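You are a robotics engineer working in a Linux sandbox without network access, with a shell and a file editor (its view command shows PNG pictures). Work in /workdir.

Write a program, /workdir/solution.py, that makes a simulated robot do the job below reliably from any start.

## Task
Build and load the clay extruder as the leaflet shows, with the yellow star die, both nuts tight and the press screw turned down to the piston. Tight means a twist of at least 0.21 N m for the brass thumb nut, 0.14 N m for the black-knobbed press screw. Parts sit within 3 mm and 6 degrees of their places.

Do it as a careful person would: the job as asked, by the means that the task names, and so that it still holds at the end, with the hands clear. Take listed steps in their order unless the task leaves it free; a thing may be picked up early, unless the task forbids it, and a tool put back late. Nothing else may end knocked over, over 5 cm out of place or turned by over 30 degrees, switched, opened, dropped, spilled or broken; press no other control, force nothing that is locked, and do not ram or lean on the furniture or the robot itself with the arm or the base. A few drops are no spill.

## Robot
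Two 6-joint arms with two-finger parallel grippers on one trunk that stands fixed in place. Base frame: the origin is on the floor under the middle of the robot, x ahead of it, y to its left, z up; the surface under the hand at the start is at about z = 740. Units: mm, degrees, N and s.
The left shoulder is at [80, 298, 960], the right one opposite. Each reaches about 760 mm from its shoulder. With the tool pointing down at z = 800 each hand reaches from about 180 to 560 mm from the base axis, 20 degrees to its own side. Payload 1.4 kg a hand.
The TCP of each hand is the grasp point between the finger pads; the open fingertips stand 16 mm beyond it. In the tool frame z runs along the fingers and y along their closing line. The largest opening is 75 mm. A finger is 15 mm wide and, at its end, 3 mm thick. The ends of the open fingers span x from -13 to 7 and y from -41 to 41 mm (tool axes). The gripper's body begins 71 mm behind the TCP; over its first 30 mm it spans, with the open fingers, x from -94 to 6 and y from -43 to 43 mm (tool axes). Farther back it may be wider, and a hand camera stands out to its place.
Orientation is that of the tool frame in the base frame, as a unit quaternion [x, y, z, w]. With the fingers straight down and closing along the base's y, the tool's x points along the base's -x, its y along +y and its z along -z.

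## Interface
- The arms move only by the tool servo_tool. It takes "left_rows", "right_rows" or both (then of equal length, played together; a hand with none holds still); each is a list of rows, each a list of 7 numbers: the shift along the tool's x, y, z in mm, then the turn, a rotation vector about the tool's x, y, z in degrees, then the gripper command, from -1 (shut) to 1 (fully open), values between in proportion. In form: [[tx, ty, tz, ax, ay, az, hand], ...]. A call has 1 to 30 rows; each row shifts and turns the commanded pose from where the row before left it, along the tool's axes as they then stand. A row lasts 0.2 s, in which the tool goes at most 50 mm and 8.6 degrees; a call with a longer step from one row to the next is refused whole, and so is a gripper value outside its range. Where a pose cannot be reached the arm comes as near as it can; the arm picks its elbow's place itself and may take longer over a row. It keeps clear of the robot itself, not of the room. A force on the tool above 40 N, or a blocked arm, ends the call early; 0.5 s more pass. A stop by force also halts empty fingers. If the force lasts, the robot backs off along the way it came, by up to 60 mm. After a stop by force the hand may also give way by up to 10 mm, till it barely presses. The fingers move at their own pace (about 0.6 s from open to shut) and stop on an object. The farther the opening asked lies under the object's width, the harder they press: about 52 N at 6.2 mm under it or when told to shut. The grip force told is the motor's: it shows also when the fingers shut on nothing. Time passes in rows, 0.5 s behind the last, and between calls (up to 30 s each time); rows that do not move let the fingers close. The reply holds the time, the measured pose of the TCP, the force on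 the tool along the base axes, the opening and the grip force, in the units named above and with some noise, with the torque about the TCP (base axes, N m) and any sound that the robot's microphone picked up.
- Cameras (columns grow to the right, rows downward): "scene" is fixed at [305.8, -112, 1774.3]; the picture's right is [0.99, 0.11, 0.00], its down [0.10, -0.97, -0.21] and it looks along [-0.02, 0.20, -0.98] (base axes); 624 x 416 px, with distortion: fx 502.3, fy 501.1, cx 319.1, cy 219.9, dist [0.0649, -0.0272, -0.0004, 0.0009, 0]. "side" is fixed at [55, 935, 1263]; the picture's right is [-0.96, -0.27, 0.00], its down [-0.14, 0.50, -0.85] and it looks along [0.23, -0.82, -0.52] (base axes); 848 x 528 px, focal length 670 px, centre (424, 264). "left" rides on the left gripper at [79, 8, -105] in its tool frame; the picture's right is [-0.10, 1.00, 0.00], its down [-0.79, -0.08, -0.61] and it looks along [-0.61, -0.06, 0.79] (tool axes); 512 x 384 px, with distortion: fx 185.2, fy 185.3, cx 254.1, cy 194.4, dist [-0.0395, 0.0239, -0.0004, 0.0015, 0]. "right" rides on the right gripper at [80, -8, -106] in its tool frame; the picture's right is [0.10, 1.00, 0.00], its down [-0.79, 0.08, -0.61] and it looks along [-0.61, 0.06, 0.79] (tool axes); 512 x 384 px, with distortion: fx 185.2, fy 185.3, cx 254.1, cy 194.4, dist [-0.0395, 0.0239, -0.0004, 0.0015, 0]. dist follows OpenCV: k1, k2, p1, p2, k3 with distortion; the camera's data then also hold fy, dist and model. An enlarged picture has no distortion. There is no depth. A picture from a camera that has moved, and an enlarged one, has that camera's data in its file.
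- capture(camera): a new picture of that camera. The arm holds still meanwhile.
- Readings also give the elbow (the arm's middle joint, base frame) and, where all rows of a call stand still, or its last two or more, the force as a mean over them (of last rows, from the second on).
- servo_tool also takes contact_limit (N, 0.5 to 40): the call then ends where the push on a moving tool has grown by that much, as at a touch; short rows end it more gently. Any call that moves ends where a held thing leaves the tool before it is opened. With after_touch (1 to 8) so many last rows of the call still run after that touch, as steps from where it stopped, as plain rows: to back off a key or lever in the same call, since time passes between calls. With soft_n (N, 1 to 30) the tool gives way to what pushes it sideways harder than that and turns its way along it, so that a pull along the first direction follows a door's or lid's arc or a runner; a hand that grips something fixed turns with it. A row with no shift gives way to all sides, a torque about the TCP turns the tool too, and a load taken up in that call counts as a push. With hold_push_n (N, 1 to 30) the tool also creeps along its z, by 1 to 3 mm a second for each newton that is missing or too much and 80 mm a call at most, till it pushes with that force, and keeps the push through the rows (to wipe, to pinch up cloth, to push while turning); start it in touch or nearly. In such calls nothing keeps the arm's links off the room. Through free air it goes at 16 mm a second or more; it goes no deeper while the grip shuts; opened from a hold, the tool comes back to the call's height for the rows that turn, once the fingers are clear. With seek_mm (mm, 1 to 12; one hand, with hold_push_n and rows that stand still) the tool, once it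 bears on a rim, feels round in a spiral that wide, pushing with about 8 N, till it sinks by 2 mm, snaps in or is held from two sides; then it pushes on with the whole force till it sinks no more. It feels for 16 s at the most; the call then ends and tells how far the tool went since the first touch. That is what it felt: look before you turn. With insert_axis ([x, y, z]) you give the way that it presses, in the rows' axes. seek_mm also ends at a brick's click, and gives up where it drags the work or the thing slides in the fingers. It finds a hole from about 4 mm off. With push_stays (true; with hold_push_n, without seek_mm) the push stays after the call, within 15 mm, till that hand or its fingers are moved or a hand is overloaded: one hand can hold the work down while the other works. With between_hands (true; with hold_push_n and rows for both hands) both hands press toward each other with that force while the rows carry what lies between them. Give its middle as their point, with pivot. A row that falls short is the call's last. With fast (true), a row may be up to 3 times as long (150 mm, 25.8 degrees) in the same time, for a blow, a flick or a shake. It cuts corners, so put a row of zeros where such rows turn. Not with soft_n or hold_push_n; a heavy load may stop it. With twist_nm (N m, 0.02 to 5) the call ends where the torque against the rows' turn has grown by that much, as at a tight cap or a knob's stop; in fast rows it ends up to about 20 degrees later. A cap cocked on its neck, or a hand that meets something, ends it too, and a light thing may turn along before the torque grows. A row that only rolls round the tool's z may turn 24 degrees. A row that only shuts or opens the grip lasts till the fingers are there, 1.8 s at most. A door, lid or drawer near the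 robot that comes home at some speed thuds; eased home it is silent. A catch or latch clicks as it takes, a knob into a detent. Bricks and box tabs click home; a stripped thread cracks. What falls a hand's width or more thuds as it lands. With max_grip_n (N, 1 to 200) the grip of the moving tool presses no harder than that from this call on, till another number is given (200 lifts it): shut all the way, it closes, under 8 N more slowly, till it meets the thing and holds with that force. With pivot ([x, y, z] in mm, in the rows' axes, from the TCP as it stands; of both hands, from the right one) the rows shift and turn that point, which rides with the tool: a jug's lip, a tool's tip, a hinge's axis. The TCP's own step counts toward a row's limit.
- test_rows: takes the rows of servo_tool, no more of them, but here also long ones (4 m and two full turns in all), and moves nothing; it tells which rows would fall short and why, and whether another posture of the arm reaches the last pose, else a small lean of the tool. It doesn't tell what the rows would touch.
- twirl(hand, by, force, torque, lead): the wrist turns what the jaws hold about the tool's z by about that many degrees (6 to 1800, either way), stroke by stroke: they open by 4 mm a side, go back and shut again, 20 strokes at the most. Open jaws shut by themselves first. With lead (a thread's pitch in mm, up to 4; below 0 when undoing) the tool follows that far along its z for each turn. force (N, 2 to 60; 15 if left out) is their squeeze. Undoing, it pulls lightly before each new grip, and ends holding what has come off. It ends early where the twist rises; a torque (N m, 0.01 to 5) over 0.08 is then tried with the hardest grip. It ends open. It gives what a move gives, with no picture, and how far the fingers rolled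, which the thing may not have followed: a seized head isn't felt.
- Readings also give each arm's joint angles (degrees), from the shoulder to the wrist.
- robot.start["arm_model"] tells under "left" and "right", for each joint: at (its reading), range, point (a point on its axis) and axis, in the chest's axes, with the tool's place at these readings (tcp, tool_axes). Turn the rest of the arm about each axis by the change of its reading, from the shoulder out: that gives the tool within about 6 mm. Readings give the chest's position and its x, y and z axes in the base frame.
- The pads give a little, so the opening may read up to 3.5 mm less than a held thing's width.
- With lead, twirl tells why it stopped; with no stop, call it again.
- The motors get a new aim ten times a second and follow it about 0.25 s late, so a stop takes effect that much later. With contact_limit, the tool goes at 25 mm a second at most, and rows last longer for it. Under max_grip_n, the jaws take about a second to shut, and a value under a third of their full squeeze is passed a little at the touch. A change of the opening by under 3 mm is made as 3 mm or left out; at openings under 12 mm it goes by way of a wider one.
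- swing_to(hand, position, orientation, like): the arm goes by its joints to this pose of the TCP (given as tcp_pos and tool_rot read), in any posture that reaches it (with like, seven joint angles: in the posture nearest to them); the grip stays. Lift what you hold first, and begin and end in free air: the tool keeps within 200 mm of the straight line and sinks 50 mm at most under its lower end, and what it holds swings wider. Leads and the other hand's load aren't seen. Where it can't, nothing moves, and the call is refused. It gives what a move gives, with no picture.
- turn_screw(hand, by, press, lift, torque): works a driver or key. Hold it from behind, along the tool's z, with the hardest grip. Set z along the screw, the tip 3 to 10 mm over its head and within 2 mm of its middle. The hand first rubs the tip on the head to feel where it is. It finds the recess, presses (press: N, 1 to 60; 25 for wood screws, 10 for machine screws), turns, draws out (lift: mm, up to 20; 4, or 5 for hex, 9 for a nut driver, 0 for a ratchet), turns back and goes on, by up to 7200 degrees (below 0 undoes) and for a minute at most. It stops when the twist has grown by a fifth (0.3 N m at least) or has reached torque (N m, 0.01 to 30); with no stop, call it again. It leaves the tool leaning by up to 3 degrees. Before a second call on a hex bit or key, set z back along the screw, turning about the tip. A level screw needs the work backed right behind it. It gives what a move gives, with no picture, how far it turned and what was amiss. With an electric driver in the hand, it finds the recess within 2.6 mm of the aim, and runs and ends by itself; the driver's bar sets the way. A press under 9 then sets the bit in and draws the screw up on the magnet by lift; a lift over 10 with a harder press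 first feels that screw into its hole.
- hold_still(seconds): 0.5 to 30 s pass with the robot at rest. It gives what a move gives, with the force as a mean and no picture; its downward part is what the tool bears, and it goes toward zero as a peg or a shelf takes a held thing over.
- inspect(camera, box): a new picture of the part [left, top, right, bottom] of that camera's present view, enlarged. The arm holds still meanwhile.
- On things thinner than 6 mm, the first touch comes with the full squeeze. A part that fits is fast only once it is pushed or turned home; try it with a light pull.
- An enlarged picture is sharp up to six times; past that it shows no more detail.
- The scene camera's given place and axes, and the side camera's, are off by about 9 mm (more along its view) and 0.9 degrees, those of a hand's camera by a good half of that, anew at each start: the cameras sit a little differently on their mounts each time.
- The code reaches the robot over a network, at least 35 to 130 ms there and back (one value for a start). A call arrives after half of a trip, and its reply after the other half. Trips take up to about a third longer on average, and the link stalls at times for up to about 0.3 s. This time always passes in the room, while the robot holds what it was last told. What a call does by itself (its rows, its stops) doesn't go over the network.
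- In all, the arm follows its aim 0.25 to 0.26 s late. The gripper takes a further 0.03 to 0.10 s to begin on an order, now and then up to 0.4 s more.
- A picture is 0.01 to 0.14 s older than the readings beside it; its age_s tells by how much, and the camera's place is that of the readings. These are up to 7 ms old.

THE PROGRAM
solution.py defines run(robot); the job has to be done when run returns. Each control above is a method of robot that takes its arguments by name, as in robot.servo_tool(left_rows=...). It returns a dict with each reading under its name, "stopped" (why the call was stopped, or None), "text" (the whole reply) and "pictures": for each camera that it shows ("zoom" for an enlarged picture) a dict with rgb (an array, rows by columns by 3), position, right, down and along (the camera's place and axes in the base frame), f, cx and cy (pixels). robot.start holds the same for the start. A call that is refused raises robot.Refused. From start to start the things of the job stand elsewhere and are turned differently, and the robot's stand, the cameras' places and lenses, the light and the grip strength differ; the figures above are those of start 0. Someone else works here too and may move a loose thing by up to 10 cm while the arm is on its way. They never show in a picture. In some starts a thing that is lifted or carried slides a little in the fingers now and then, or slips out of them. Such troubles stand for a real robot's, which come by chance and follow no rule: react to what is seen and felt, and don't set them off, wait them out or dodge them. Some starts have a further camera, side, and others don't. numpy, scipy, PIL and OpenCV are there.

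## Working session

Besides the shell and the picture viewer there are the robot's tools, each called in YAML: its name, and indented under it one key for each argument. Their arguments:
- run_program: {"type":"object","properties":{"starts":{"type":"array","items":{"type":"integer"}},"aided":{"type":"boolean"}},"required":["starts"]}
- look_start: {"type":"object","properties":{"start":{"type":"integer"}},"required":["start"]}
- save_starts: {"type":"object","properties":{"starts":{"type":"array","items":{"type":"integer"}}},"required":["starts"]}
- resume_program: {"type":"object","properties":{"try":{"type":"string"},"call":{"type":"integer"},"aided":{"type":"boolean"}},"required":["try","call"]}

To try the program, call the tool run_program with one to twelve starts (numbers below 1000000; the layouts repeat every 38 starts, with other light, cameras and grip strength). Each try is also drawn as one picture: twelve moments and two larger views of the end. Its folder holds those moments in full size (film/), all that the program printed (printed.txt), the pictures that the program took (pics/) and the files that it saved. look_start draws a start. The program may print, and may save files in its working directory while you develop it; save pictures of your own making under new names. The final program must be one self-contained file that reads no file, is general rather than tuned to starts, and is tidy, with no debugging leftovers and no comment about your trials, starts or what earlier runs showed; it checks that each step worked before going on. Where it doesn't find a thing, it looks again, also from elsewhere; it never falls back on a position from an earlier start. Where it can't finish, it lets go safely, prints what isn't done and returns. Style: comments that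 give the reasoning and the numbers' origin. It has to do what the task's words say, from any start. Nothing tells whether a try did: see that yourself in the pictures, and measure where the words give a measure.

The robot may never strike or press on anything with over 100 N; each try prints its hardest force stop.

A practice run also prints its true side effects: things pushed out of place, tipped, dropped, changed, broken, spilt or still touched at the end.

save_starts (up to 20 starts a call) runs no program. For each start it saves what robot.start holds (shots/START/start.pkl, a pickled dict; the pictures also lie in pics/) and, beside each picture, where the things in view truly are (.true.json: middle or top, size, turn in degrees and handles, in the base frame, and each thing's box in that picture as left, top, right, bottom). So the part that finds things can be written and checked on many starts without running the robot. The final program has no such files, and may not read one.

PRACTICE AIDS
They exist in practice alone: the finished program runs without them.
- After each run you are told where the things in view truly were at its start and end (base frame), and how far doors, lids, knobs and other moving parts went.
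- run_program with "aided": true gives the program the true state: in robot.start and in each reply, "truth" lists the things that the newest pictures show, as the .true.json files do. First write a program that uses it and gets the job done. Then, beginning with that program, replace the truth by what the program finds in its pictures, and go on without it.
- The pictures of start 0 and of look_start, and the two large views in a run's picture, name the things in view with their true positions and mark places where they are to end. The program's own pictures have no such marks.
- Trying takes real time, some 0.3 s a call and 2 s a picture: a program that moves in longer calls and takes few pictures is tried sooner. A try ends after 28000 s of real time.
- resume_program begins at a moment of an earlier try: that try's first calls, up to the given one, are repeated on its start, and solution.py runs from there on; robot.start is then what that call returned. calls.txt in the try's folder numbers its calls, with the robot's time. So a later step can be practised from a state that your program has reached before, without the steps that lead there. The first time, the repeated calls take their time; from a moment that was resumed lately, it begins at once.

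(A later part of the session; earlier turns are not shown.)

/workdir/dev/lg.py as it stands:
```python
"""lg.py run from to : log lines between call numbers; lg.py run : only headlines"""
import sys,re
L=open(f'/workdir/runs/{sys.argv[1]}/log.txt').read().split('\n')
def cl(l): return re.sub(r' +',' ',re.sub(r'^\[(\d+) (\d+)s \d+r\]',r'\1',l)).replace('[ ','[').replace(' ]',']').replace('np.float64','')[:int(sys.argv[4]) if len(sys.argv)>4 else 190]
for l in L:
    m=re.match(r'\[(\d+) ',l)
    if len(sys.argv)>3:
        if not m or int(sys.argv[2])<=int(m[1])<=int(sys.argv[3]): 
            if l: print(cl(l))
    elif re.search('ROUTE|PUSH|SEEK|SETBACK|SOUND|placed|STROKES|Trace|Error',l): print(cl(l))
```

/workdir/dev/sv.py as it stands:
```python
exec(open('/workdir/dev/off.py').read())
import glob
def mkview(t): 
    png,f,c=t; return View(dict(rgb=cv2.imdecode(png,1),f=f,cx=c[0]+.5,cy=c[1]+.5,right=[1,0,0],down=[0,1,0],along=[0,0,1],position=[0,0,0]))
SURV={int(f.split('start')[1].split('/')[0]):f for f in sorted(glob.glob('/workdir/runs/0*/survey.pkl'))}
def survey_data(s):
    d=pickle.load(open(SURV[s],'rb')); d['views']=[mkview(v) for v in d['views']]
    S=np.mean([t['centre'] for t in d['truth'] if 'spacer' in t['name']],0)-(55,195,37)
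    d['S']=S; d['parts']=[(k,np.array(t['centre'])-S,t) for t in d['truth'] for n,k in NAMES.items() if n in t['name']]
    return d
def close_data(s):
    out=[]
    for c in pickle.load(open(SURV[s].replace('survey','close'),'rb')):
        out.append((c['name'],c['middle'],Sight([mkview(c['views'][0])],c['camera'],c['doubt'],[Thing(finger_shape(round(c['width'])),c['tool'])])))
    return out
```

View /workdir/runs/052_start32/film.png

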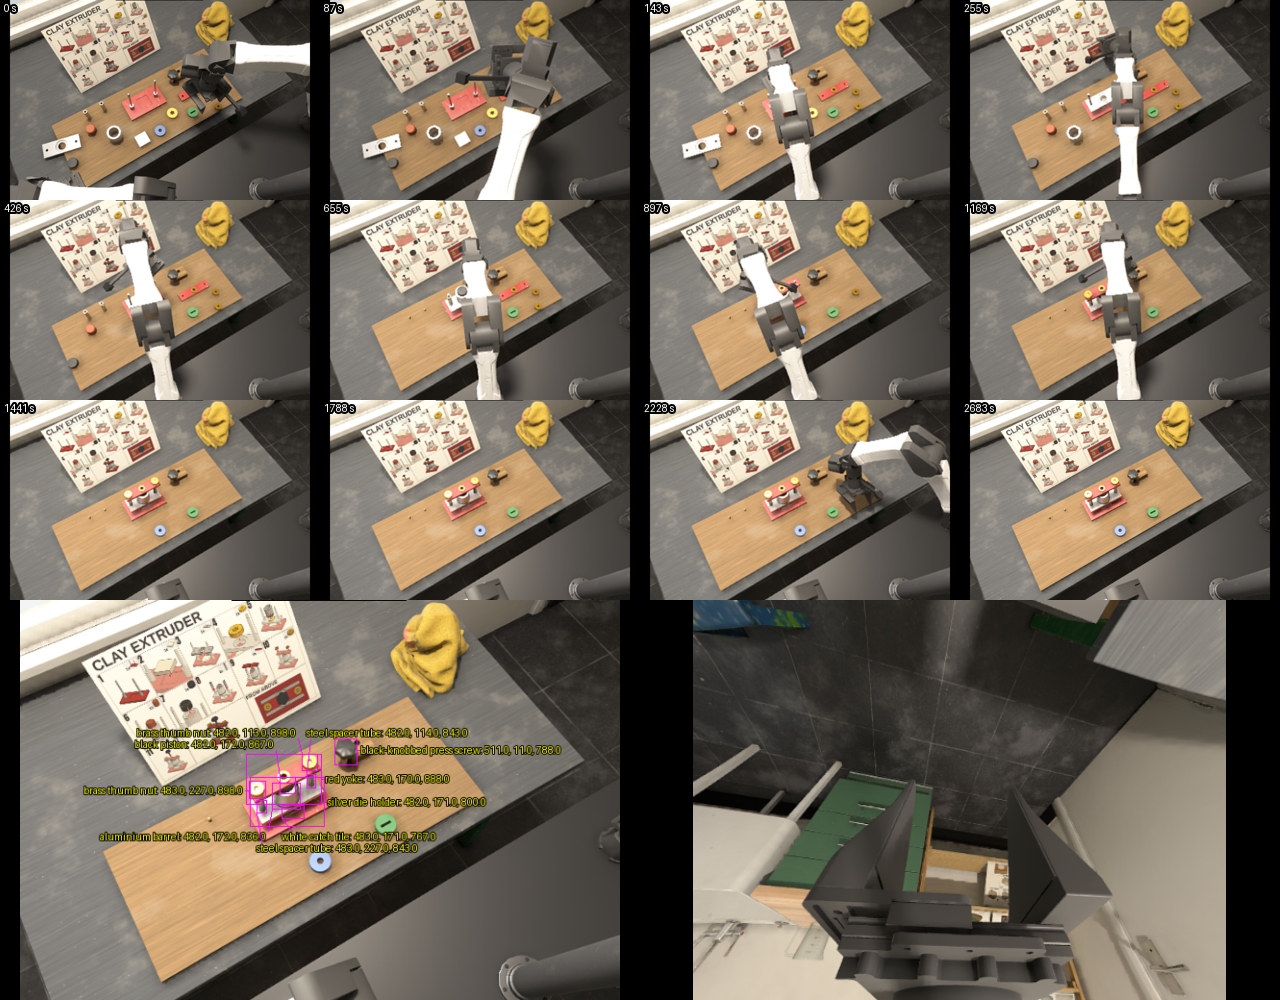

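```bash
cd /workdir; sed -n 60,198p src/70_scene.py; python3 dev/tsv2.py runs/052_start32/sv_15.pkl -v | tail -30 | cut -c1-200
```

```text
class Survey:
    """The bench as the scene camera shows it in enlarged tiles, joined into one top view."""

    LOW, HIGH, STEP, LEVEL = np.array([-225, -555]), np.array([320, 555]), 1.5, 8
    WOOD = (.19, -.27, 0)       # the board's colour in white light

    def __init__(self, views, camera, stand):
        self.views, self.camera, self.stand = views, camera, stand
        drawn = [top_view(v, camera, self.LEVEL, self.LOW, self.HIGH, self.STEP) for v in views]
        whole, self.shown = drawn[0]
        self.image, glare = whole.astype(np.float32), whole.max(2) > 250
        for tile, shown in drawn[1:]:       # each tile has its own exposure
            if shown.any():
                self.image[shown] = tile[shown] * np.median((whole[shown, 1] + 1.) / (tile[shown, 1] + 1.))
                glare[shown] = tile[shown].max(1) > 250
        cells = np.indices(self.shown.shape).transpose(1, 2, 0)
        self.points = np.dstack([self.LOW + self.STEP * cells, np.full(self.shown.shape, self.LEVEL)])
        self.board = ((self.points > BOARD.low) & (self.points < BOARD.high))[..., :2].all(-1)
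        # A colour is the logarithms of red over green, of blue over green and of the brightness.
        logs = np.log(self.image + 8)
        colours = np.dstack([logs[..., ::2] - logs[..., 1:2], logs.max(2)])
        self.colours = colours - np.median(colours[self.board & self.shown], 0) + self.WOOD
        self.colours[glare, 2] = 1
        self.spots = self.find_rings() + self.find_darkest() + self.find_dark_blobs()

    def mask(self, colour):
        return within(self.colours, colour) & self.shown

    def blobs(self, mask, least):
        """The outlines of those patches of the mask that are at least so long."""
        mask = cv2.morphologyEx(mask.astype(np.uint8), cv2.MORPH_OPEN, np.ones((3, 3)))
        outlines = cv2.findContours(mask, cv2.RETR_EXTERNAL, cv2.CHAIN_APPROX_NONE)[0]
        return [self.points[o[:, 0, 1], o[:, 0, 0]] for o in sorted(outlines, key=cv2.contourArea, reverse=True)
                if min(cv2.minAreaRect(o)[1]) * self.STEP > 20 and max(cv2.minAreaRect(o)[1]) * self.STEP > least]

    def find_rings(self):
        """Places that are ringed by an outline of a part's size."""
        tone = np.sqrt(cv2.GaussianBlur(self.image, (0, 0), .7) + 10)
        gx, gy = (cv2.Sobel(tone, cv2.CV_32F, *d) / 4 for d in ((1, 0), (0, 1)))
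        share = self.shown / ((gx * gx + gy * gy).sum(2) + .6)
        even, odd = (gx * gx - gy * gy).sum(2) * share, 2 * (gx * gy).sum(2) * share
        v, u = np.mgrid[-26:27, -26:27]
        angle, ringed = 2 * np.arctan2(v, u), 0
        for radius in (8, 14, 19, 25):
            ring = np.exp(-.5 * ((np.hypot(u, v) * self.STEP - radius) / 3) ** 2)
            ring /= ring.sum()
            ringed = np.maximum(ringed, cv2.filter2D(even, -1, ring * np.cos(angle))
                                + cv2.filter2D(odd, -1, ring * np.sin(angle)))
        peaks = (ringed == cv2.dilate(ringed, np.ones((15, 15)))) & (ringed > .24) & self.shown
        return list(self.points[peaks])

    def find_darkest(self):
        """The middles of the darkest patches that are as wide as the knob's edge."""
        dark = np.where(self.mask(DULL), -self.colours[..., 2], 0).astype(np.float32)
        dark = cv2.GaussianBlur(cv2.morphologyEx(dark, cv2.MORPH_OPEN, np.ones((6, 6))), (0, 0), 4)
        dark -= .5 * cv2.GaussianBlur(dark, (0, 0), 16)
        peaks = (dark == cv2.dilate(dark, np.ones((21, 21)))) & (dark > .2) & self.mask(BLACK)
        return list(self.points[peaks][np.argsort(-dark[peaks])[:8]])

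    def find_dark_blobs(self):
        """The middles of grey patches up to 50 mm wide that are darker than all round them."""
        light = cv2.GaussianBlur(np.log(self.image.max(2) + 8), (0, 0), 1)
        dark = cv2.morphologyEx(light, cv2.MORPH_BLACKHAT, cv2.getStructuringElement(cv2.MORPH_ELLIPSE, (35, 35)))
        dark = cv2.GaussianBlur(dark * self.mask(DULL), (0, 0), 5)
        return list(self.points[(dark == cv2.dilate(dark, np.ones((21, 21)))) & (dark > .25)])

    def along_sight(self, points, height):
        eye = self.camera[:3, 3]
        return eye + (points - eye) * (eye[2] - height) / (eye[2] - points[..., 2:])

    def claim(self, thing, lowest=TABLE, margin=1):
        """Drops the spots that a known thing accounts for."""
        heights = np.arange(lowest, apply(thing.place, thing.shape.corners)[:, 2].max() + 3, 3)[:, None]
        self.spots = [s for s in self.spots if thing.distance(self.along_sight(s, heights)).min() > margin]

    def share(self, colour, points):
        """How many of the points show that colour."""
        cells = np.round((self.along_sight(points, self.LEVEL)[:, :2] - self.LOW) / self.STEP).astype(int)
        return within(self.colours[tuple(np.clip(cells, 0, np.array(self.shown.shape) - 1).T)], colour).mean()

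    def sight(self, spot, hiders=()):
        seen = apply(inv(self.camera), spot)
        view = min(self.views[1:], key=lambda v: (abs(v.project(seen) - v.size / 2) - v.size / 2).max() / v.f)
        return Sight([view], self.camera, spread(.1, .02), hiders)

    def find_part(self, kind, colour, spots, lies, hiders, others, doubts=lambda spot: 0):
        """The likeliest fit of a part that lies in one of these ways, or None.
        A fit counts for less each time that a hand has found nothing there."""
        fits = []
        for spot in spots:
            if self.share(colour, spot + kind.disc) > .2:
                found = locate(self.sight(spot, hiders), kind, spot, lies, self.stand)
                inside = apply(found.pose, kind.inside)
                if self.share(colour, inside) > .4 and all((t.distance(inside) < 0).mean() < .1 for t in others):
                    fits.append(found._replace(score=found.score * .78 ** doubts(Part(kind, found.pose).middle)))
        # At a picture's border, a few edge points may fit anything.
        return max((found for found in fits if evidence(found) > 8), key=evidence, default=None)

    def find_parts(self, kinds, hiders, doubts):
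        """Most parts stand upright and are found at once. The rest are sought at spots that seemed
        accounted for, then in any colour since glare may bleach them, and last in any position."""
        parts, left, all_spots = [], sorted(kinds, key=lambda kind: -kind.shape.reach), self.spots
        for free, enough in (("", .55), ("spot", .6), ("colour", .6), ("position", .4), ("position, colour", .5),
                             ("position", .33)):
            for kind in [k for k in left if k is not SCREW or "position" in free]:
                found = self.find_part(kind, ANY if "colour" in free else kind.colour,
                                       all_spots if "spot" in free else self.spots,
                                       [T for T in kind.lies if lean(T) < 1 or "position" in free],
                                       hiders, hiders + parts, doubts)
                if found and found.score > enough:
                    parts.append(Part(kind, found.pose))
                    self.claim(parts[-1])
                    left.remove(kind)
        return parts

    def find_pale_dies(self, hiders):
        """Dies that are left over when the parts have been found; glare has hidden their colour."""
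        dies = []
        while (found := self.find_part(DIE, ANY, self.spots, [np.eye(4)], hiders, hiders + dies)) and found.score > .6:
            dies.append(Thing(DIE.shape, found.pose))
        return dies

    def find_clutter(self):
        """The leaflet, the dies of other colours, and a box round each heap of cloth."""
        clutter = []
        for points in self.blobs(self.mask([((-9, -9, -9), (9, -.16, 9))]) & ~self.board, 80):
            half, middle = np.ptp(points, axis=0)[:2] / 2, (points.min(0) + points.max(0))[:2] / 2
            clutter.append(Thing(Shape(Box(*half + 8, TABLE, 120)).rectangle(*half / 2, 0), shift(*middle)))
        for points in self.blobs(self.mask([((-9, -9, -.5), (-.17, 0, 9)), ((-9, .09, -.5), (-.07, 9, 9))]), 35):
            clutter.append(Thing(DIE.shape, shift(*points.mean(0)[:2])))
        for points in self.blobs(self.mask([((-.2, -.2, -.1), (.2, .2, 9))]) & ~self.board, 250)[:1]:
            foot = points[points[:, 0] < points[:, 0].min() + 80]
            guess = shift(foot[:, 0].min() + 20, foot[:, 1].min() / 2 + foot[:, 1].max() / 2, TABLE) @ LEAFLET_LEAN
            sight = Sight(self.views[:1], self.camera, spread(.1, .02), [])
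            cov = carried(spread(15, 20, .5, .1, .5, 6), inv(LEAFLET_LEAN))
            clutter.append(Thing(LEAFLET, sight.find(LEAFLET, guess, cov, wide=True).pose))
        return clutter

    die holder 58 9 (np.float64(0.86), 269, array([ -0., 374.,   5.]), 0)
    yoke 53 9 (np.float64(0.85), 226, array([ -60., -215.,    5.]), 0)
    barrel 49 1 (np.float64(0.71), 189, array([-72., 172.,  30.]), 1)
    spacer 45 1 (np.float64(0.82), 101, array([ 55., 161.,  37.]), 0)
    spacer 43 1 (np.float64(0.81), 100, array([ 55., 231.,  37.]), 1)
    white tile 41 5 (np.float64(0.83), 84, array([-140.,   85.,    6.]), 0)
    clay slug 39 1 (np.float64(0.65), 106, array([ -3., 246.,  20.]), 0)
    yellow star die 38 1 (np.float64(0.72), 89, array([-104.,  -77.,    7.]), 0)
    piston 37 1 (np.float64(0.64), 97, array([-88., 362.,  12.]), 0)
    thumb nut 35 1 (np.float64(0.83), 92, array([-116., -291.,   10.]), 0)
    thumb nut 34 1 (np.float64(0.83), 92, array([-178., -261.,   10.]), 0)
    press screw 33 19 (np.float64(0.39), 163, array([-20., 442.,  11.]), 83)
    press screw 33 19 (np.float64(0.39), 163, array([-20., 442.,  11.]), 83)
    press screw 33 19 (np.float64(0.39), 163, array([-20., 442.,  11.]), 83)
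052_start32/sv_15.pkl 12 DIFF [] holder:0.86/164 yoke:0.85/137 barrel:0.71/87 spacer:0.82/58 spacer:0.81/56 tile:0.83/49 slug:0.65/42 die:0.72/42 piston:0.64/38 nut:0.83/54 nut:0.83/53 screw:0.39/23
```

View /tmp/sv.png

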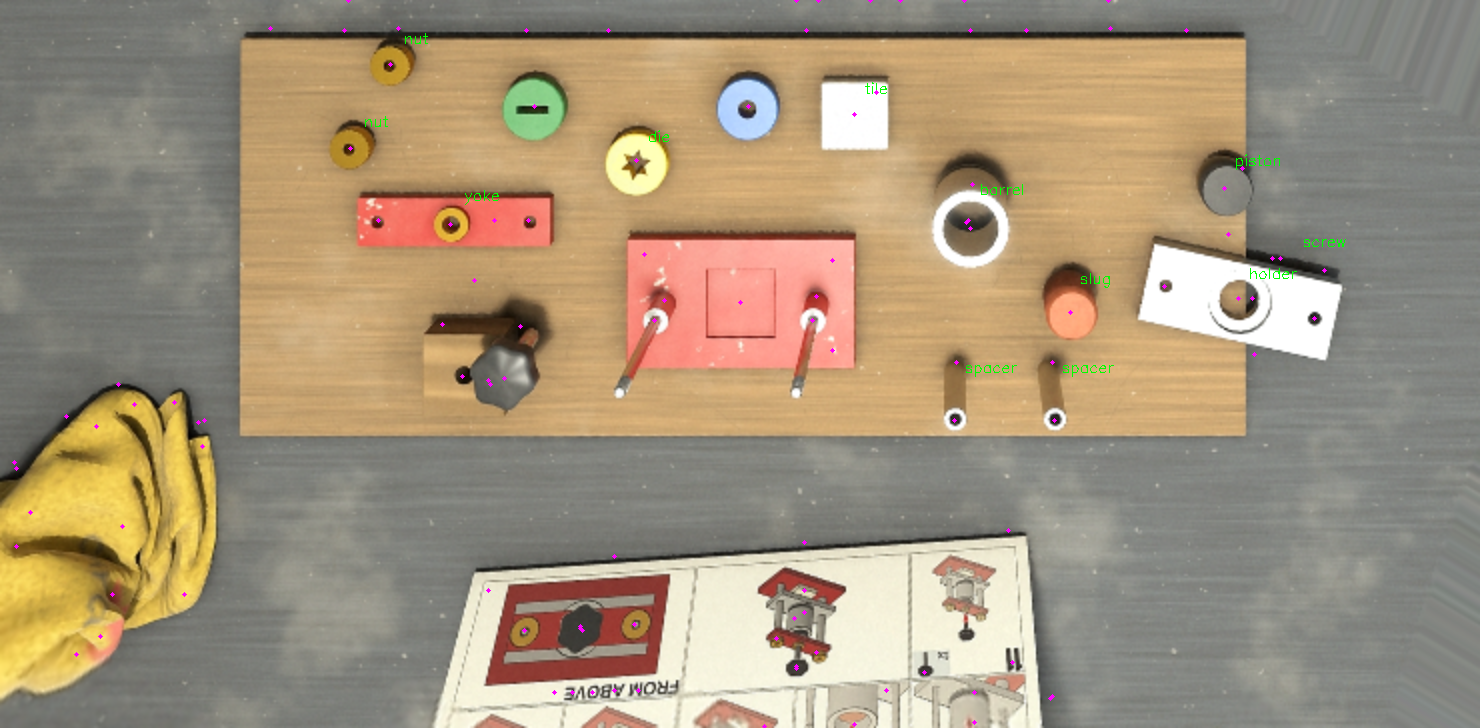

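```bash
cd /workdir; cat dev/tsv2.py; ls runs/05[02]_start*/sv_1[0-9].pkl runs/04[67]_start*/sv_1[0-9].pkl | wc -l
```

```text
"""tsv2.py run/sv_N.pkl ...: redo a first survey offline, picture to /tmp/sv.png"""
exec(open('/workdir/dev/sv.py').read())
_fp=Survey.find_part; SC={}
def fp(self,*a):
    f=_fp(self,*a)
    if f: SC[f.pose.tobytes()]=f
    if V: print('   ',a[0].name,len(a[2]),len(a[3]),f and (round(f.score,2),round(f.count),apply(f.pose,a[0].head).round(),round(lean(f.pose))))
    return f
Survey.find_part=fp; V='-v' in sys.argv
for f in [a for a in sys.argv[1:] if a!='-v']:
    d=pickle.load(open(f,'rb')); stand=Thing(STAND,d['stand']); S=Survey([mkview(v) for v in d['views']],d['camera'],stand)
    cl=S.find_clutter(); spots=list(S.spots)
    for c in cl+[Thing(Shape(BLOCK))]: S.claim(c)
    S.claim(stand,20)
    found=S.find_parts([st.kind for st in STEPS],[stand,Thing(Shape(BLOCK))],lambda s:0)
    n=f.split('_')[-1][:-4]; line=re.search(r'\[%s [^\]]*\] SURVEY.*'%n,open(os.path.dirname(f)+'/log.txt').read()).group(0)
    items=[(a,np.array(b.split(','),float)) for a,b,c in re.findall(r"\('([^']*)', array\(\[([^\]]*)\]\), (\d+)",line)]
    print(f.split('runs/')[-1],len(found),'DIFF',[(p.kind.name,p.place[:3,3].round()) for p in found if min([norm(b-p.place[:3,3]) for a,b in items if a==p.kind.name],default=99)>6],' '.join(f"{p.kind.name.split()[-1]}:{SC[p.place.tobytes()].score:.2f}/{evidence(SC[p.place.tobytes()]):.0f}" for p in found),flush=True)
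    im=np.clip(S.image[...,::-1],0,255).astype(np.uint8).copy(); eye=d['camera'][:3,3]; im=cv2.resize(im,None,fx=2,fy=2)
    def px(P): P=eye+(P-eye)*((eye[2]-8)/(eye[2]-P[:,2]))[:,None]; return (2*(P[:,:2]-S.LOW)/S.STEP)[:,::-1].round().astype(int)
    for p in found: cv2.putText(im,p.kind.name.split()[-1],tuple(px(p.middle[None])[0]+(10,-20)),0,.5,(0,255,0),1)
    for u in px(np.array(spots).reshape(-1,3)): cv2.circle(im,tuple(u),2,(255,0,255),-1)
    cv2.imwrite('/tmp/sv.png',im)
48
```

```bash
cd /workdir; python3 dev/lg.py 052_start30 | grep -v "change\|drift" | cut -c1-170 | head -50; grep SURVEY runs/052_start30/log.txt | sed -E "s/(SURVEY).*('clay slug', [^)]*\), [0-9]*).*/\1 \2/" | cut -c1-100 | head -30
```

```text
66 ROUTE press screw right 6.97 19 [0. 23.1 62.5 -90. -0. 0.] [-131.15 -268.86 43.73] False
83 SETBACK the right hand is caught
107 ROUTE white tile left 5.97 50 [-5. 0. 21.25 0. -30. 0.] [-5. 0. 31.25] True
148 placed white tile 53.0 0.64 151.2 [0.18 0.04 -0.18 -0.03 -0.54 -0.04]
154 ROUTE die holder left 9.99 58 [5.91 0. 18.49 0. -37.5 0.] [0.13 -6.19 61.27] True
190 placed die holder 70.8 0.7 384.0 [-0.39 0.71 0.04 0.39 -0.25 179.91]
195 ROUTE yellow star die left 5.23 46 [-5. 0. 22.95 0. -30. 0.] [-4.96 -1.28 73.74] True
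231 placed yellow star die 50.4 0.66 174.4 [0.91 0.39 0.52 -0.04 -0.44 0.04]
236 ROUTE barrel left 2.25 55 [-5. 0. 51.75 0. -30. 0.] [-4.49 0.97 106.06] True
269 placed barrel 67.9 0.69 368.8 [-0.3 1.33 -0.33 -0.18 0.33 0.13]
274 ROUTE clay slug left 4.79 38 [-5. 0. 40.75 0. -30. 0.] [-4.44 2.35 133.96] True
288 SOUND ['heard: thud']
288 SETBACK the left arm was stopped: stopped in row 6 (left hand): the held thing left the tool; the commanded pose is now the measured one
302 ROUTE clay slug left 2.29 38 [8.66 0. 37.49 0. 60. 0.] [-172.36 -62.64 27.5] False
304 SETBACK the clay slug is not where it was
327 ROUTE clay slug left 8.4 38 [-7.93 0. 38.57 0. -52.5 0.] [-6.97 3.82 131.78] True
329 SETBACK the clay slug is not where it was
353 ROUTE clay slug left 9.06 38 [7.07 0. 39.56 0. 45. 0.] [-0.09 6.9 132.78] True
360 ROUTE clay slug left 7.7 38 [5. 0. 40.75 0. 30. 0.] [-0.1 4.83 133.97] True
367 ROUTE clay slug left 5.0 38 [-5. 0. 40.75 0. -30. 0.] [-5.12 -0.15 133.95] True
369 SETBACK the clay slug is not where it was
459 ROUTE clay slug right 5.37 38 [7.93 0. 38.57 0. 52.5 0.] [-165.61 -69.39 38.57] False
473 SETBACK the fingers missed the clay slug
488 ROUTE clay slug left 12.97 38 [7.07 0. 39.56 0. 45. 0.] [-0.09 6.9 132.78] True
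508 SETBACK the fingers missed the clay slug
527 ROUTE clay slug left 9.53 38 [7.07 0. 39.56 0. 45. 0.] [-0.09 6.9 132.78] True
539 ROUTE clay slug left 11.25 38 [7.07 0. 39.56 0. 45. 0.] [-0.09 6.9 132.78] True
551 ROUTE clay slug left 9.64 38 [6.09 0. 40.29 0. 37.5 0.] [-0.1 5.92 133.52] True
563 ROUTE clay slug left 16.48 38 [7.07 0. 39.56 0. 45. 0.] [-0.09 6.9 132.78] True
575 ROUTE clay slug left 6.71 38 [5. 0. 40.75 0. 30. 0.] [-0.1 4.83 133.97] True
584 SETBACK no hand gets at the clay slug
596 ROUTE clay slug left 2.49 38 [8.66 0. 37.49 0. 60. 0.] [-172.36 -62.64 27.5] False
598 SETBACK the clay slug is not where it was
674 ROUTE clay slug right 4.77 38 [10. 0. 32.49 0. 90. 0.] [-168.83 -83.83 28.84] False
681 SETBACK the clay slug is not where it was
766 ROUTE clay slug right 9.37 38 [7.93 0. 38.57 0. 52.5 0.] [-165.61 -69.39 38.57] False
773 ROUTE clay slug left 7.61 38 [-6.09 0. 40.29 0. -37.5 0.] [-6.21 -0.15 133.49] True
780 SETBACK the clay slug is not where it was
[15 7s 65r] SURVEY 'clay slug', array([-173.,  216.,    0.]), 0
[107 153s 220r] SURVEY 'clay slug', array([-173.,  216.,    0.]), 0
[302 437s 632r] SURVEY 'clay slug', array([-54.,  66.,  25.]), 77
[321 465s 668r] SURVEY [('yoke', array([ -60., -215.,    0.]), 0), ('spacer', array([ 55., 230.,   0
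[327 478s 683r] SURVEY 'clay slug', array([-114., -104.,   19.]), 90
[347 504s 715r] SURVEY [('yoke', array([ -60., -215.,    0.]), 0), ('spacer', array([ 55., 230.,   0
[353 517s 730r] SURVEY 'clay slug', array([ -82., -106.,   16.]), 82
[386 566s 780r] SURVEY [('yoke', array([ -60., -215.,    0.]), 0), ('spacer', array([ 55., 230.,   0
[392 579s 795r] SURVEY [('yoke', array([ -60., -215.,    0.]), 0), ('spacer', array([ 55., 230.,   0
[398 586s 803r] SURVEY [('yoke', array([ -60., -215.,    0.]), 0), ('spacer', array([ 55., 230.,   0
[405 600s 818r] SURVEY [('yoke', array([ -60., -215.,    0.]), 0), ('spacer', array([ 55., 230.,   0
[412 614s 835r] SURVEY [('yoke', array([ -60., -215.,    0.]), 0), ('spacer', array([ 55., 230.,   0
[419 629s 850r] SURVEY [('yoke', array([ -60., -215.,    0.]), 0), ('spacer', array([ 55., 230.,   0
[432 643s 866r] SURVEY [('yoke', array([ -60., -215.,    0.]), 0), ('spacer', array([ 55., 230.,   0
[438 652s 877r] SURVEY [('yoke', array([ -60., -215.,    0.]), 0), ('spacer', array([ 55., 230.,   0
[445 666s 890r] SURVEY [('yoke', array([ -60., -215.,    0.]), 0), ('spacer', array([ 55., 230.,   0
[452 679s 903r] SURVEY [('yoke', array([ -60., -215.,    0.]), 0), ('spacer', array([ 55., 230.,   0
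[459 689s 913r] SURVEY [('yoke', array([ -60., -215.,    0.]), 0), ('spacer', array([ 55., 230.,   0
[459 689s 916r] SURVEY 'clay slug', array([-54.,  66.,  25.]), 77
[488 730s 957r] SURVEY 'clay slug', array([-51.,  70.,  27.]), 82
[527 781s 1001r] SURVEY 'clay slug', array([-50.,  80.,  29.]), 89
[596 886s 1099r] SURVEY 'clay slug', array([-55., -62.,  25.]), 77
[615 916s 1135r] SURVEY [('yoke', array([ -60., -215.,    0.]), 0), ('spacer', array([ 55., 230.,   
[627 931s 1153r] SURVEY [('yoke', array([ -60., -215.,    0.]), 0), ('spacer', array([ 55., 230.,   
[633 938s 1161r] SURVEY [('yoke', array([ -60., -215.,    0.]), 0), ('spacer', array([ 55., 230.,   
[640 951s 1175r] SURVEY [('yoke', array([ -60., -215.,    0.]), 0), ('spacer', array([ 55., 230.,   
[647 965s 1192r] SURVEY [('yoke', array([ -60., -215.,    0.]), 0), ('spacer', array([ 55., 230.,   
[654 980s 1206r] SURVEY [('yoke', array([ -60., -215.,    0.]), 0), ('spacer', array([ 55., 230.,   
[661 992s 1217r] SURVEY [('yoke', array([ -60., -215.,    0.]), 0), ('spacer', array([ 55., 230.,   
[667 1001s 1228r] SURVEY [('yoke', array([ -60., -215.,    0.]), 0), ('spacer', array([ 55., 230.,  
```

```bash
cd /workdir; python3 dev/lg.py 052_start30 66 107 200 | grep -v "change\|drift" | cut -c1-200| head -24; python3 dev/lg.py 052_start30 274 304 200 | grep -v "change\|drift" | cut -c1-200; sed -n 283,292p runs/052_start30/calls.txt
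```

```text
66 ROUTE press screw right 6.97 19 [0. 23.1 62.5 -90. -0. 0.] [-131.15 -268.86 43.73] False
68 measure press screw 0.49 151.7 [9.74 -4.79 0.21] 85.9
68 askew 0.53 151.6 [8.83 -7.48 1.72] 85.43
70 settled 1 [-1.68 0.04 -1.92 0.03 0.19 -0.04]
79 settled 6 [-0.46 0.12 -1.25 1.13 -0.1 0.25]
80 gripped 19 18.0 [1.03 0.5 0.69 -0.68 -0.84 0.41]
83 SETBACK the right hand is caught
86 PUT AWAY press screw -3.9 [-124.92 -212.74 4.09 73.75 -0.21 0.16]
88 hand 18.0 0.48 0.49 [-4.08 0.01 0.82 -0.26 11.17 -0.6] choice 0 [0.48, 0.49] foot [1.14 0.08 -0.11]
107 scene stand 0.77 1499.3 [0.01 0.06 0.02 0.03 -0.06 0.02]
107 SURVEY [('die holder', array([-148., 299., 0.]), 0), ('yoke', array([-60., -215., 0.]), 0), ('barrel', array([-39., 165., -0.]), 1), ('spacer', array([55., 230., 0.]), 0), ('spacer', array([55., 1
107 ROUTE white tile left 5.97 50 [-5. 0. 21.25 0. -30. 0.] [-5. 0. 31.25] True
274 ROUTE clay slug left 4.79 38 [-5. 0. 40.75 0. -30. 0.] [-4.44 2.35 133.96] True
276 measure clay slug 0.51 107.4 [0.89 0.06 0.14] 0.14
277 settled 0 [1. -1.21 0.47 0.07 -0.11 0.17]
283 settled 4 [-1.14 -0.57 -0.28 0.39 -0.01 0.03]
284 gripped 38 37.2 [1.15 -0.52 -0.34 -0.35 -0.03 0.17]
288 SOUND ['heard: thud']
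288 TEXT stopped in row 6 (left hand): the held thing left the tool; the commanded pose is now the measured one
288 SETBACK the left arm was stopped: stopped in row 6 (left hand): the held thing left the tool; the commanded pose is now the measured one
302 scene stand 0.72 1671.4 [-0.37 0.25 -0.01 0.04 -0.07 -0.12]
302 SURVEY [('yoke', array([-60., -215., 0.]), 0), ('spacer', array([55., 230., 0.]), 0), ('spacer', array([55., 160., 0.]), 0), ('thumb nut', array([-184., -327., 0.]), 0), ('thumb nut', array([-82.,
302 ROUTE clay slug left 2.29 38 [8.66 0. 37.49 0. 60. 0.] [-172.36 -62.64 27.5] False
304 measure clay slug 0.23 105.3 [-15.18 -0.15 -5.01] 64.74
304 askew 0.36 84.3 [7.51 17.63 44.29] 87.98
304 SETBACK the clay slug is not where it was
283 420.0 s servo_tool
284 422.2 s servo_tool
285 423.9 s servo_tool
286 425.4 s servo_tool
287 426.8 s servo_tool
288 430.9 s servo_tool
289 432.0 s servo_tool
290 433.1 s servo_tool
291 437.2 s servo_tool
292 437.3 s inspect
```

View /workdir/runs/052_start30/film.png

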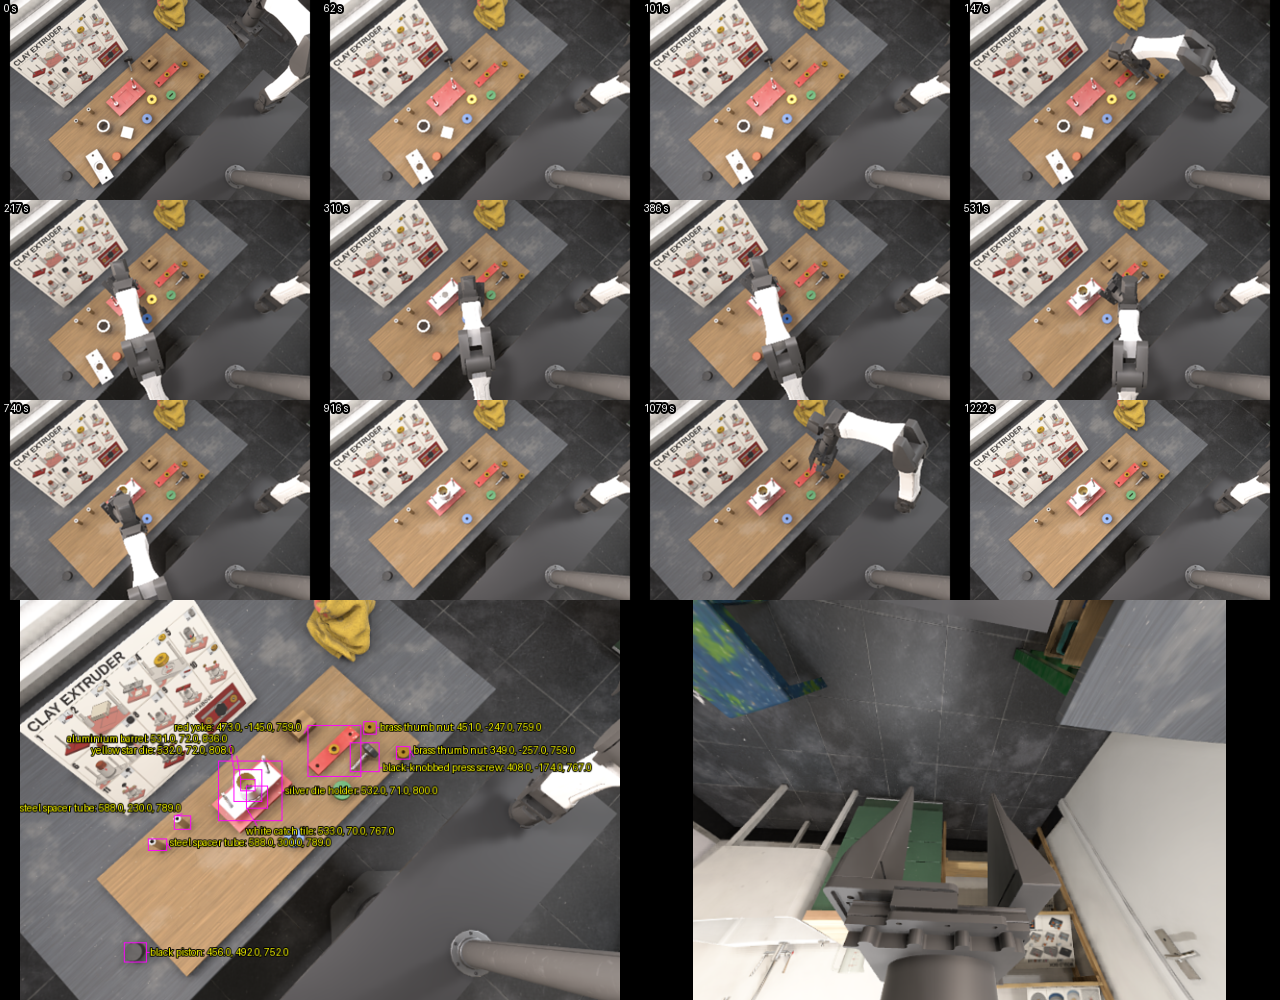

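```bash
cd /workdir; ls; wc -l src/*.py; df -h . | tail -1; ls runs | awk -F_ '{print $1}' | uniq | tr '\n' ' '
```

```text
build.py
dev
pics
runs
shots
solution.py
src
start0
tl.py
    27 src/00_head.py
    84 src/10_poses.py
   260 src/20_shapes.py
   201 src/30_vision.py
   354 src/40_arm.py
    66 src/45_hand.py
   355 src/50_parts.py
   147 src/60_plan.py
   198 src/70_scene.py
   941 src/80_job.py
    13 src/90_run.py
  2646 total
/dev/vda        252G   52G   30G  64% /
002 003 004 005 006 007 008 009 010 011 012 013 014 015 016 017 018 019 020 021 022 023 024 025 026 027 028 029 030 031 032 033 034 035 036 037 038 039 040 041 042 043 044 045 046 047 048 049 050 051 052 
```

```bash
cd /workdir; cat src/70_scene.py
```

```text
# ------------------------------------------------------------ the scene camera

FIXED_CAMERA = spread(9, .9)    # how far it is from its given place, by the task's figures


def top_view(view, camera, height, low, high, step):
    """The picture redrawn on a level plane; rows run along x and columns along y."""
    x, y = np.meshgrid(np.arange(low[0], high[0], step), np.arange(low[1], high[1], step), indexing="ij")
    pixels = view.project(apply(inv(camera), np.stack([x, y, 0 * x + height], -1)))
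    return view.sample(view.rgb, pixels), view.shows(pixels)


def board_fits(robot, name):
    """Ways to fit the bench to a fixed camera's picture: each a score and the stand's pose in the base frame."""
    view = zoom(robot, name)
    given = camera_place(robot.start["pictures"][name])
    height = 740 - TABLE    # the task gives the table's height
    image, shown = top_view(view, given, height, (100, -700), (900, 700), 4)
    hue, saturation, _ = cv2.split(cv2.cvtColor(image, cv2.COLOR_RGB2HSV))
    for least in (45, 25, 80):      # how strongly the wood is coloured depends on the light
        wood = ((hue > 6) & (hue < 23) & (saturation > least) & shown).astype(np.uint8)
        wood = cv2.morphologyEx(wood, cv2.MORPH_OPEN, np.ones((7, 7)))
        outlines = cv2.findContours(wood, cv2.RETR_EXTERNAL, cv2.CHAIN_APPROX_SIMPLE)[0]
        for outline in sorted(outlines, key=cv2.contourArea)[-1:]:
            corners = cv2.boxPoints(cv2.minAreaRect(outline))[:, ::-1] * 4 + (100, -700)
            across, along = sorted((corners[1] - corners[0], corners[2] - corners[1]), key=norm)
            middle = shift(*corners.mean(0), height) @ Rz(np.degrees(np.arctan2(*across[::-1])))
            unseen = BOARD.high[1] - norm(along) / 2    # either end may lie outside the picture
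            for y, flip in product((0, unseen, -unseen) if abs(unseen) > 8 else (0,), (0, 180)):
                stand = middle @ shift(y=y) @ Rz(flip) @ shift(-BOARD.middle[0])
                sight = Sight([view], inv(stand) @ given, FIXED_CAMERA, [])
                found = sight.find(BENCH, np.eye(4), spread(8, 12, 5, .1, .1, 1), wide=True)
                stand = stand @ found.pose
                # The whole bench has some 440 edge points; a few fit anywhere.
                yield found.score * min(found.count / 300, 1), shift(*stand[:2, 3], height) @ Rz(heading(stand))


def find_bench(robot):
    """The scene camera's pose and the robot's base frame, both in the stand's frame.

    A true fit scores about 0.7; with the board end for end, up to 0.6.
    """
    fits = []
    for name in ("scene", "side", "scene"):
        if name in robot.start["pictures"] and not any(score > .62 for score, _ in fits):
            fits += board_fits(robot, name)
    for stand in best(fits, 1):
        camera = inv(stand) @ camera_place(robot.start["pictures"]["scene"])
        found = Sight([zoom(robot, "scene")], camera, 2 * FIXED_CAMERA, []).find_camera(wide=True)
        say('SCENE', found.score, [round(float(score), 2) for score, _ in fits])
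        if found.score > .35:
            return found.pose, inv(stand)
    raise Setback("the stand is not in view")


def within(colours, ranges):
    return np.any([((colours > low) & (colours < high)).all(-1) for low, high in ranges], 0)


class Survey:
    """The bench as the scene camera shows it in enlarged tiles, joined into one top view."""

    LOW, HIGH, STEP, LEVEL = np.array([-225, -555]), np.array([320, 555]), 1.5, 8
    WOOD = (.19, -.27, 0)       # the board's colour in white light

    def __init__(self, views, camera, stand):
        self.views, self.camera, self.stand = views, camera, stand
        drawn = [top_view(v, camera, self.LEVEL, self.LOW, self.HIGH, self.STEP) for v in views]
        whole, self.shown = drawn[0]
        self.image, glare = whole.astype(np.float32), whole.max(2) > 250
        for tile, shown in drawn[1:]:       # each tile has its own exposure
            if shown.any():
                self.image[shown] = tile[shown] * np.median((whole[shown, 1] + 1.) / (tile[shown, 1] + 1.))
                glare[shown] = tile[shown].max(1) > 250
        cells = np.indices(self.shown.shape).transpose(1, 2, 0)
        self.points = np.dstack([self.LOW + self.STEP * cells, np.full(self.shown.shape, self.LEVEL)])
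        self.board = ((self.points > BOARD.low) & (self.points < BOARD.high))[..., :2].all(-1)
        # A colour is the logarithms of red over green, of blue over green and of the brightness.
        logs = np.log(self.image + 8)
        colours = np.dstack([logs[..., ::2] - logs[..., 1:2], logs.max(2)])
        self.colours = colours - np.median(colours[self.board & self.shown], 0) + self.WOOD
        self.colours[glare, 2] = 1
        self.spots = self.find_rings() + self.find_darkest() + self.find_dark_blobs()

    def mask(self, colour):
        return within(self.colours, colour) & self.shown

    def blobs(self, mask, least):
        """The outlines of those patches of the mask that are at least so long."""
        mask = cv2.morphologyEx(mask.astype(np.uint8), cv2.MORPH_OPEN, np.ones((3, 3)))
        outlines = cv2.findContours(mask, cv2.RETR_EXTERNAL, cv2.CHAIN_APPROX_NONE)[0]
        return [self.points[o[:, 0, 1], o[:, 0, 0]] for o in sorted(outlines, key=cv2.contourArea, reverse=True)
                if min(cv2.minAreaRect(o)[1]) * self.STEP > 20 and max(cv2.minAreaRect(o)[1]) * self.STEP > least]

    def find_rings(self):
        """Places that are ringed by an outline of a part's size."""
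        tone = np.sqrt(cv2.GaussianBlur(self.image, (0, 0), .7) + 10)
        gx, gy = (cv2.Sobel(tone, cv2.CV_32F, *d) / 4 for d in ((1, 0), (0, 1)))
        share = self.shown / ((gx * gx + gy * gy).sum(2) + .6)
        even, odd = (gx * gx - gy * gy).sum(2) * share, 2 * (gx * gy).sum(2) * share
        v, u = np.mgrid[-26:27, -26:27]
        angle, ringed = 2 * np.arctan2(v, u), 0
        for radius in (8, 14, 19, 25):
            ring = np.exp(-.5 * ((np.hypot(u, v) * self.STEP - radius) / 3) ** 2)
            ring /= ring.sum()
            ringed = np.maximum(ringed, cv2.filter2D(even, -1, ring * np.cos(angle))
                                + cv2.filter2D(odd, -1, ring * np.sin(angle)))
        peaks = (ringed == cv2.dilate(ringed, np.ones((15, 15)))) & (ringed > .24) & self.shown
        return list(self.points[peaks])

    def find_darkest(self):
        """The middles of the darkest patches that are as wide as the knob's edge."""
        dark = np.where(self.mask(DULL), -self.colours[..., 2], 0).astype(np.float32)
        dark = cv2.GaussianBlur(cv2.morphologyEx(dark, cv2.MORPH_OPEN, np.ones((6, 6))), (0, 0), 4)
        dark -= .5 * cv2.GaussianBlur(dark, (0, 0), 16)
        peaks = (dark == cv2.dilate(dark, np.ones((21, 21)))) & (dark > .2) & self.mask(BLACK)
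        return list(self.points[peaks][np.argsort(-dark[peaks])[:8]])

    def find_dark_blobs(self):
        """The middles of grey patches up to 50 mm wide that are darker than all round them."""
        light = cv2.GaussianBlur(np.log(self.image.max(2) + 8), (0, 0), 1)
        dark = cv2.morphologyEx(light, cv2.MORPH_BLACKHAT, cv2.getStructuringElement(cv2.MORPH_ELLIPSE, (35, 35)))
        dark = cv2.GaussianBlur(dark * self.mask(DULL), (0, 0), 5)
        return list(self.points[(dark == cv2.dilate(dark, np.ones((21, 21)))) & (dark > .25)])

    def along_sight(self, points, height):
        eye = self.camera[:3, 3]
        return eye + (points - eye) * (eye[2] - height) / (eye[2] - points[..., 2:])

    def claim(self, thing, lowest=TABLE, margin=1):
        """Drops the spots that a known thing accounts for."""
        heights = np.arange(lowest, apply(thing.place, thing.shape.corners)[:, 2].max() + 3, 3)[:, None]
        self.spots = [s for s in self.spots if thing.distance(self.along_sight(s, heights)).min() > margin]

    def share(self, colour, points):
        """How many of the points show that colour."""
        cells = np.round((self.along_sight(points, self.LEVEL)[:, :2] - self.LOW) / self.STEP).astype(int)
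        return within(self.colours[tuple(np.clip(cells, 0, np.array(self.shown.shape) - 1).T)], colour).mean()

    def sight(self, spot, hiders=()):
        seen = apply(inv(self.camera), spot)
        view = min(self.views[1:], key=lambda v: (abs(v.project(seen) - v.size / 2) - v.size / 2).max() / v.f)
        return Sight([view], self.camera, spread(.1, .02), hiders)

    def find_part(self, kind, colour, spots, lies, hiders, others, doubts=lambda spot: 0):
        """The likeliest fit of a part that lies in one of these ways, or None.
        A fit counts for less each time that a hand has found nothing there."""
        fits = []
        for spot in spots:
            if self.share(colour, spot + kind.disc) > .2:
                found = locate(self.sight(spot, hiders), kind, spot, lies, self.stand)
                inside = apply(found.pose, kind.inside)
                if self.share(colour, inside) > .4 and all((t.distance(inside) < 0).mean() < .1 for t in others):
                    fits.append(found._replace(score=found.score * .78 ** doubts(Part(kind, found.pose).middle)))
        # At a picture's border, a few edge points may fit anything.
        return max((found for found in fits if evidence(found) > 8), key=evidence, default=None)

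    def find_parts(self, kinds, hiders, doubts):
        """Most parts stand upright and are found at once. The rest are sought at spots that seemed
        accounted for, then in any colour since glare may bleach them, and last in any position."""
        parts, left, all_spots = [], sorted(kinds, key=lambda kind: -kind.shape.reach), self.spots
        for free, enough in (("", .55), ("spot", .6), ("colour", .6), ("position", .4), ("position, colour", .5),
                             ("position", .33)):
            for kind in [k for k in left if k is not SCREW or "position" in free]:
                found = self.find_part(kind, ANY if "colour" in free else kind.colour,
                                       all_spots if "spot" in free else self.spots,
                                       [T for T in kind.lies if lean(T) < 1 or "position" in free],
                                       hiders, hiders + parts, doubts)
                if found and found.score > enough:
                    parts.append(Part(kind, found.pose))
                    self.claim(parts[-1])
                    left.remove(kind)
        return parts

    def find_pale_dies(self, hiders):
        """Dies that are left over when the parts have been found; glare has hidden their colour."""
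        dies = []
        while (found := self.find_part(DIE, ANY, self.spots, [np.eye(4)], hiders, hiders + dies)) and found.score > .6:
            dies.append(Thing(DIE.shape, found.pose))
        return dies

    def find_clutter(self):
        """The leaflet, the dies of other colours, and a box round each heap of cloth."""
        clutter = []
        for points in self.blobs(self.mask([((-9, -9, -9), (9, -.16, 9))]) & ~self.board, 80):
            half, middle = np.ptp(points, axis=0)[:2] / 2, (points.min(0) + points.max(0))[:2] / 2
            clutter.append(Thing(Shape(Box(*half + 8, TABLE, 120)).rectangle(*half / 2, 0), shift(*middle)))
        for points in self.blobs(self.mask([((-9, -9, -.5), (-.17, 0, 9)), ((-9, .09, -.5), (-.07, 9, 9))]), 35):
            clutter.append(Thing(DIE.shape, shift(*points.mean(0)[:2])))
        for points in self.blobs(self.mask([((-.2, -.2, -.1), (.2, .2, 9))]) & ~self.board, 250)[:1]:
            foot = points[points[:, 0] < points[:, 0].min() + 80]
            guess = shift(foot[:, 0].min() + 20, foot[:, 1].min() / 2 + foot[:, 1].max() / 2, TABLE) @ LEAFLET_LEAN
            sight = Sight(self.views[:1], self.camera, spread(.1, .02), [])
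            cov = carried(spread(15, 20, .5, .1, .5, 6), inv(LEAFLET_LEAN))
            clutter.append(Thing(LEAFLET, sight.find(LEAFLET, guess, cov, wide=True).pose))
        return clutter
```

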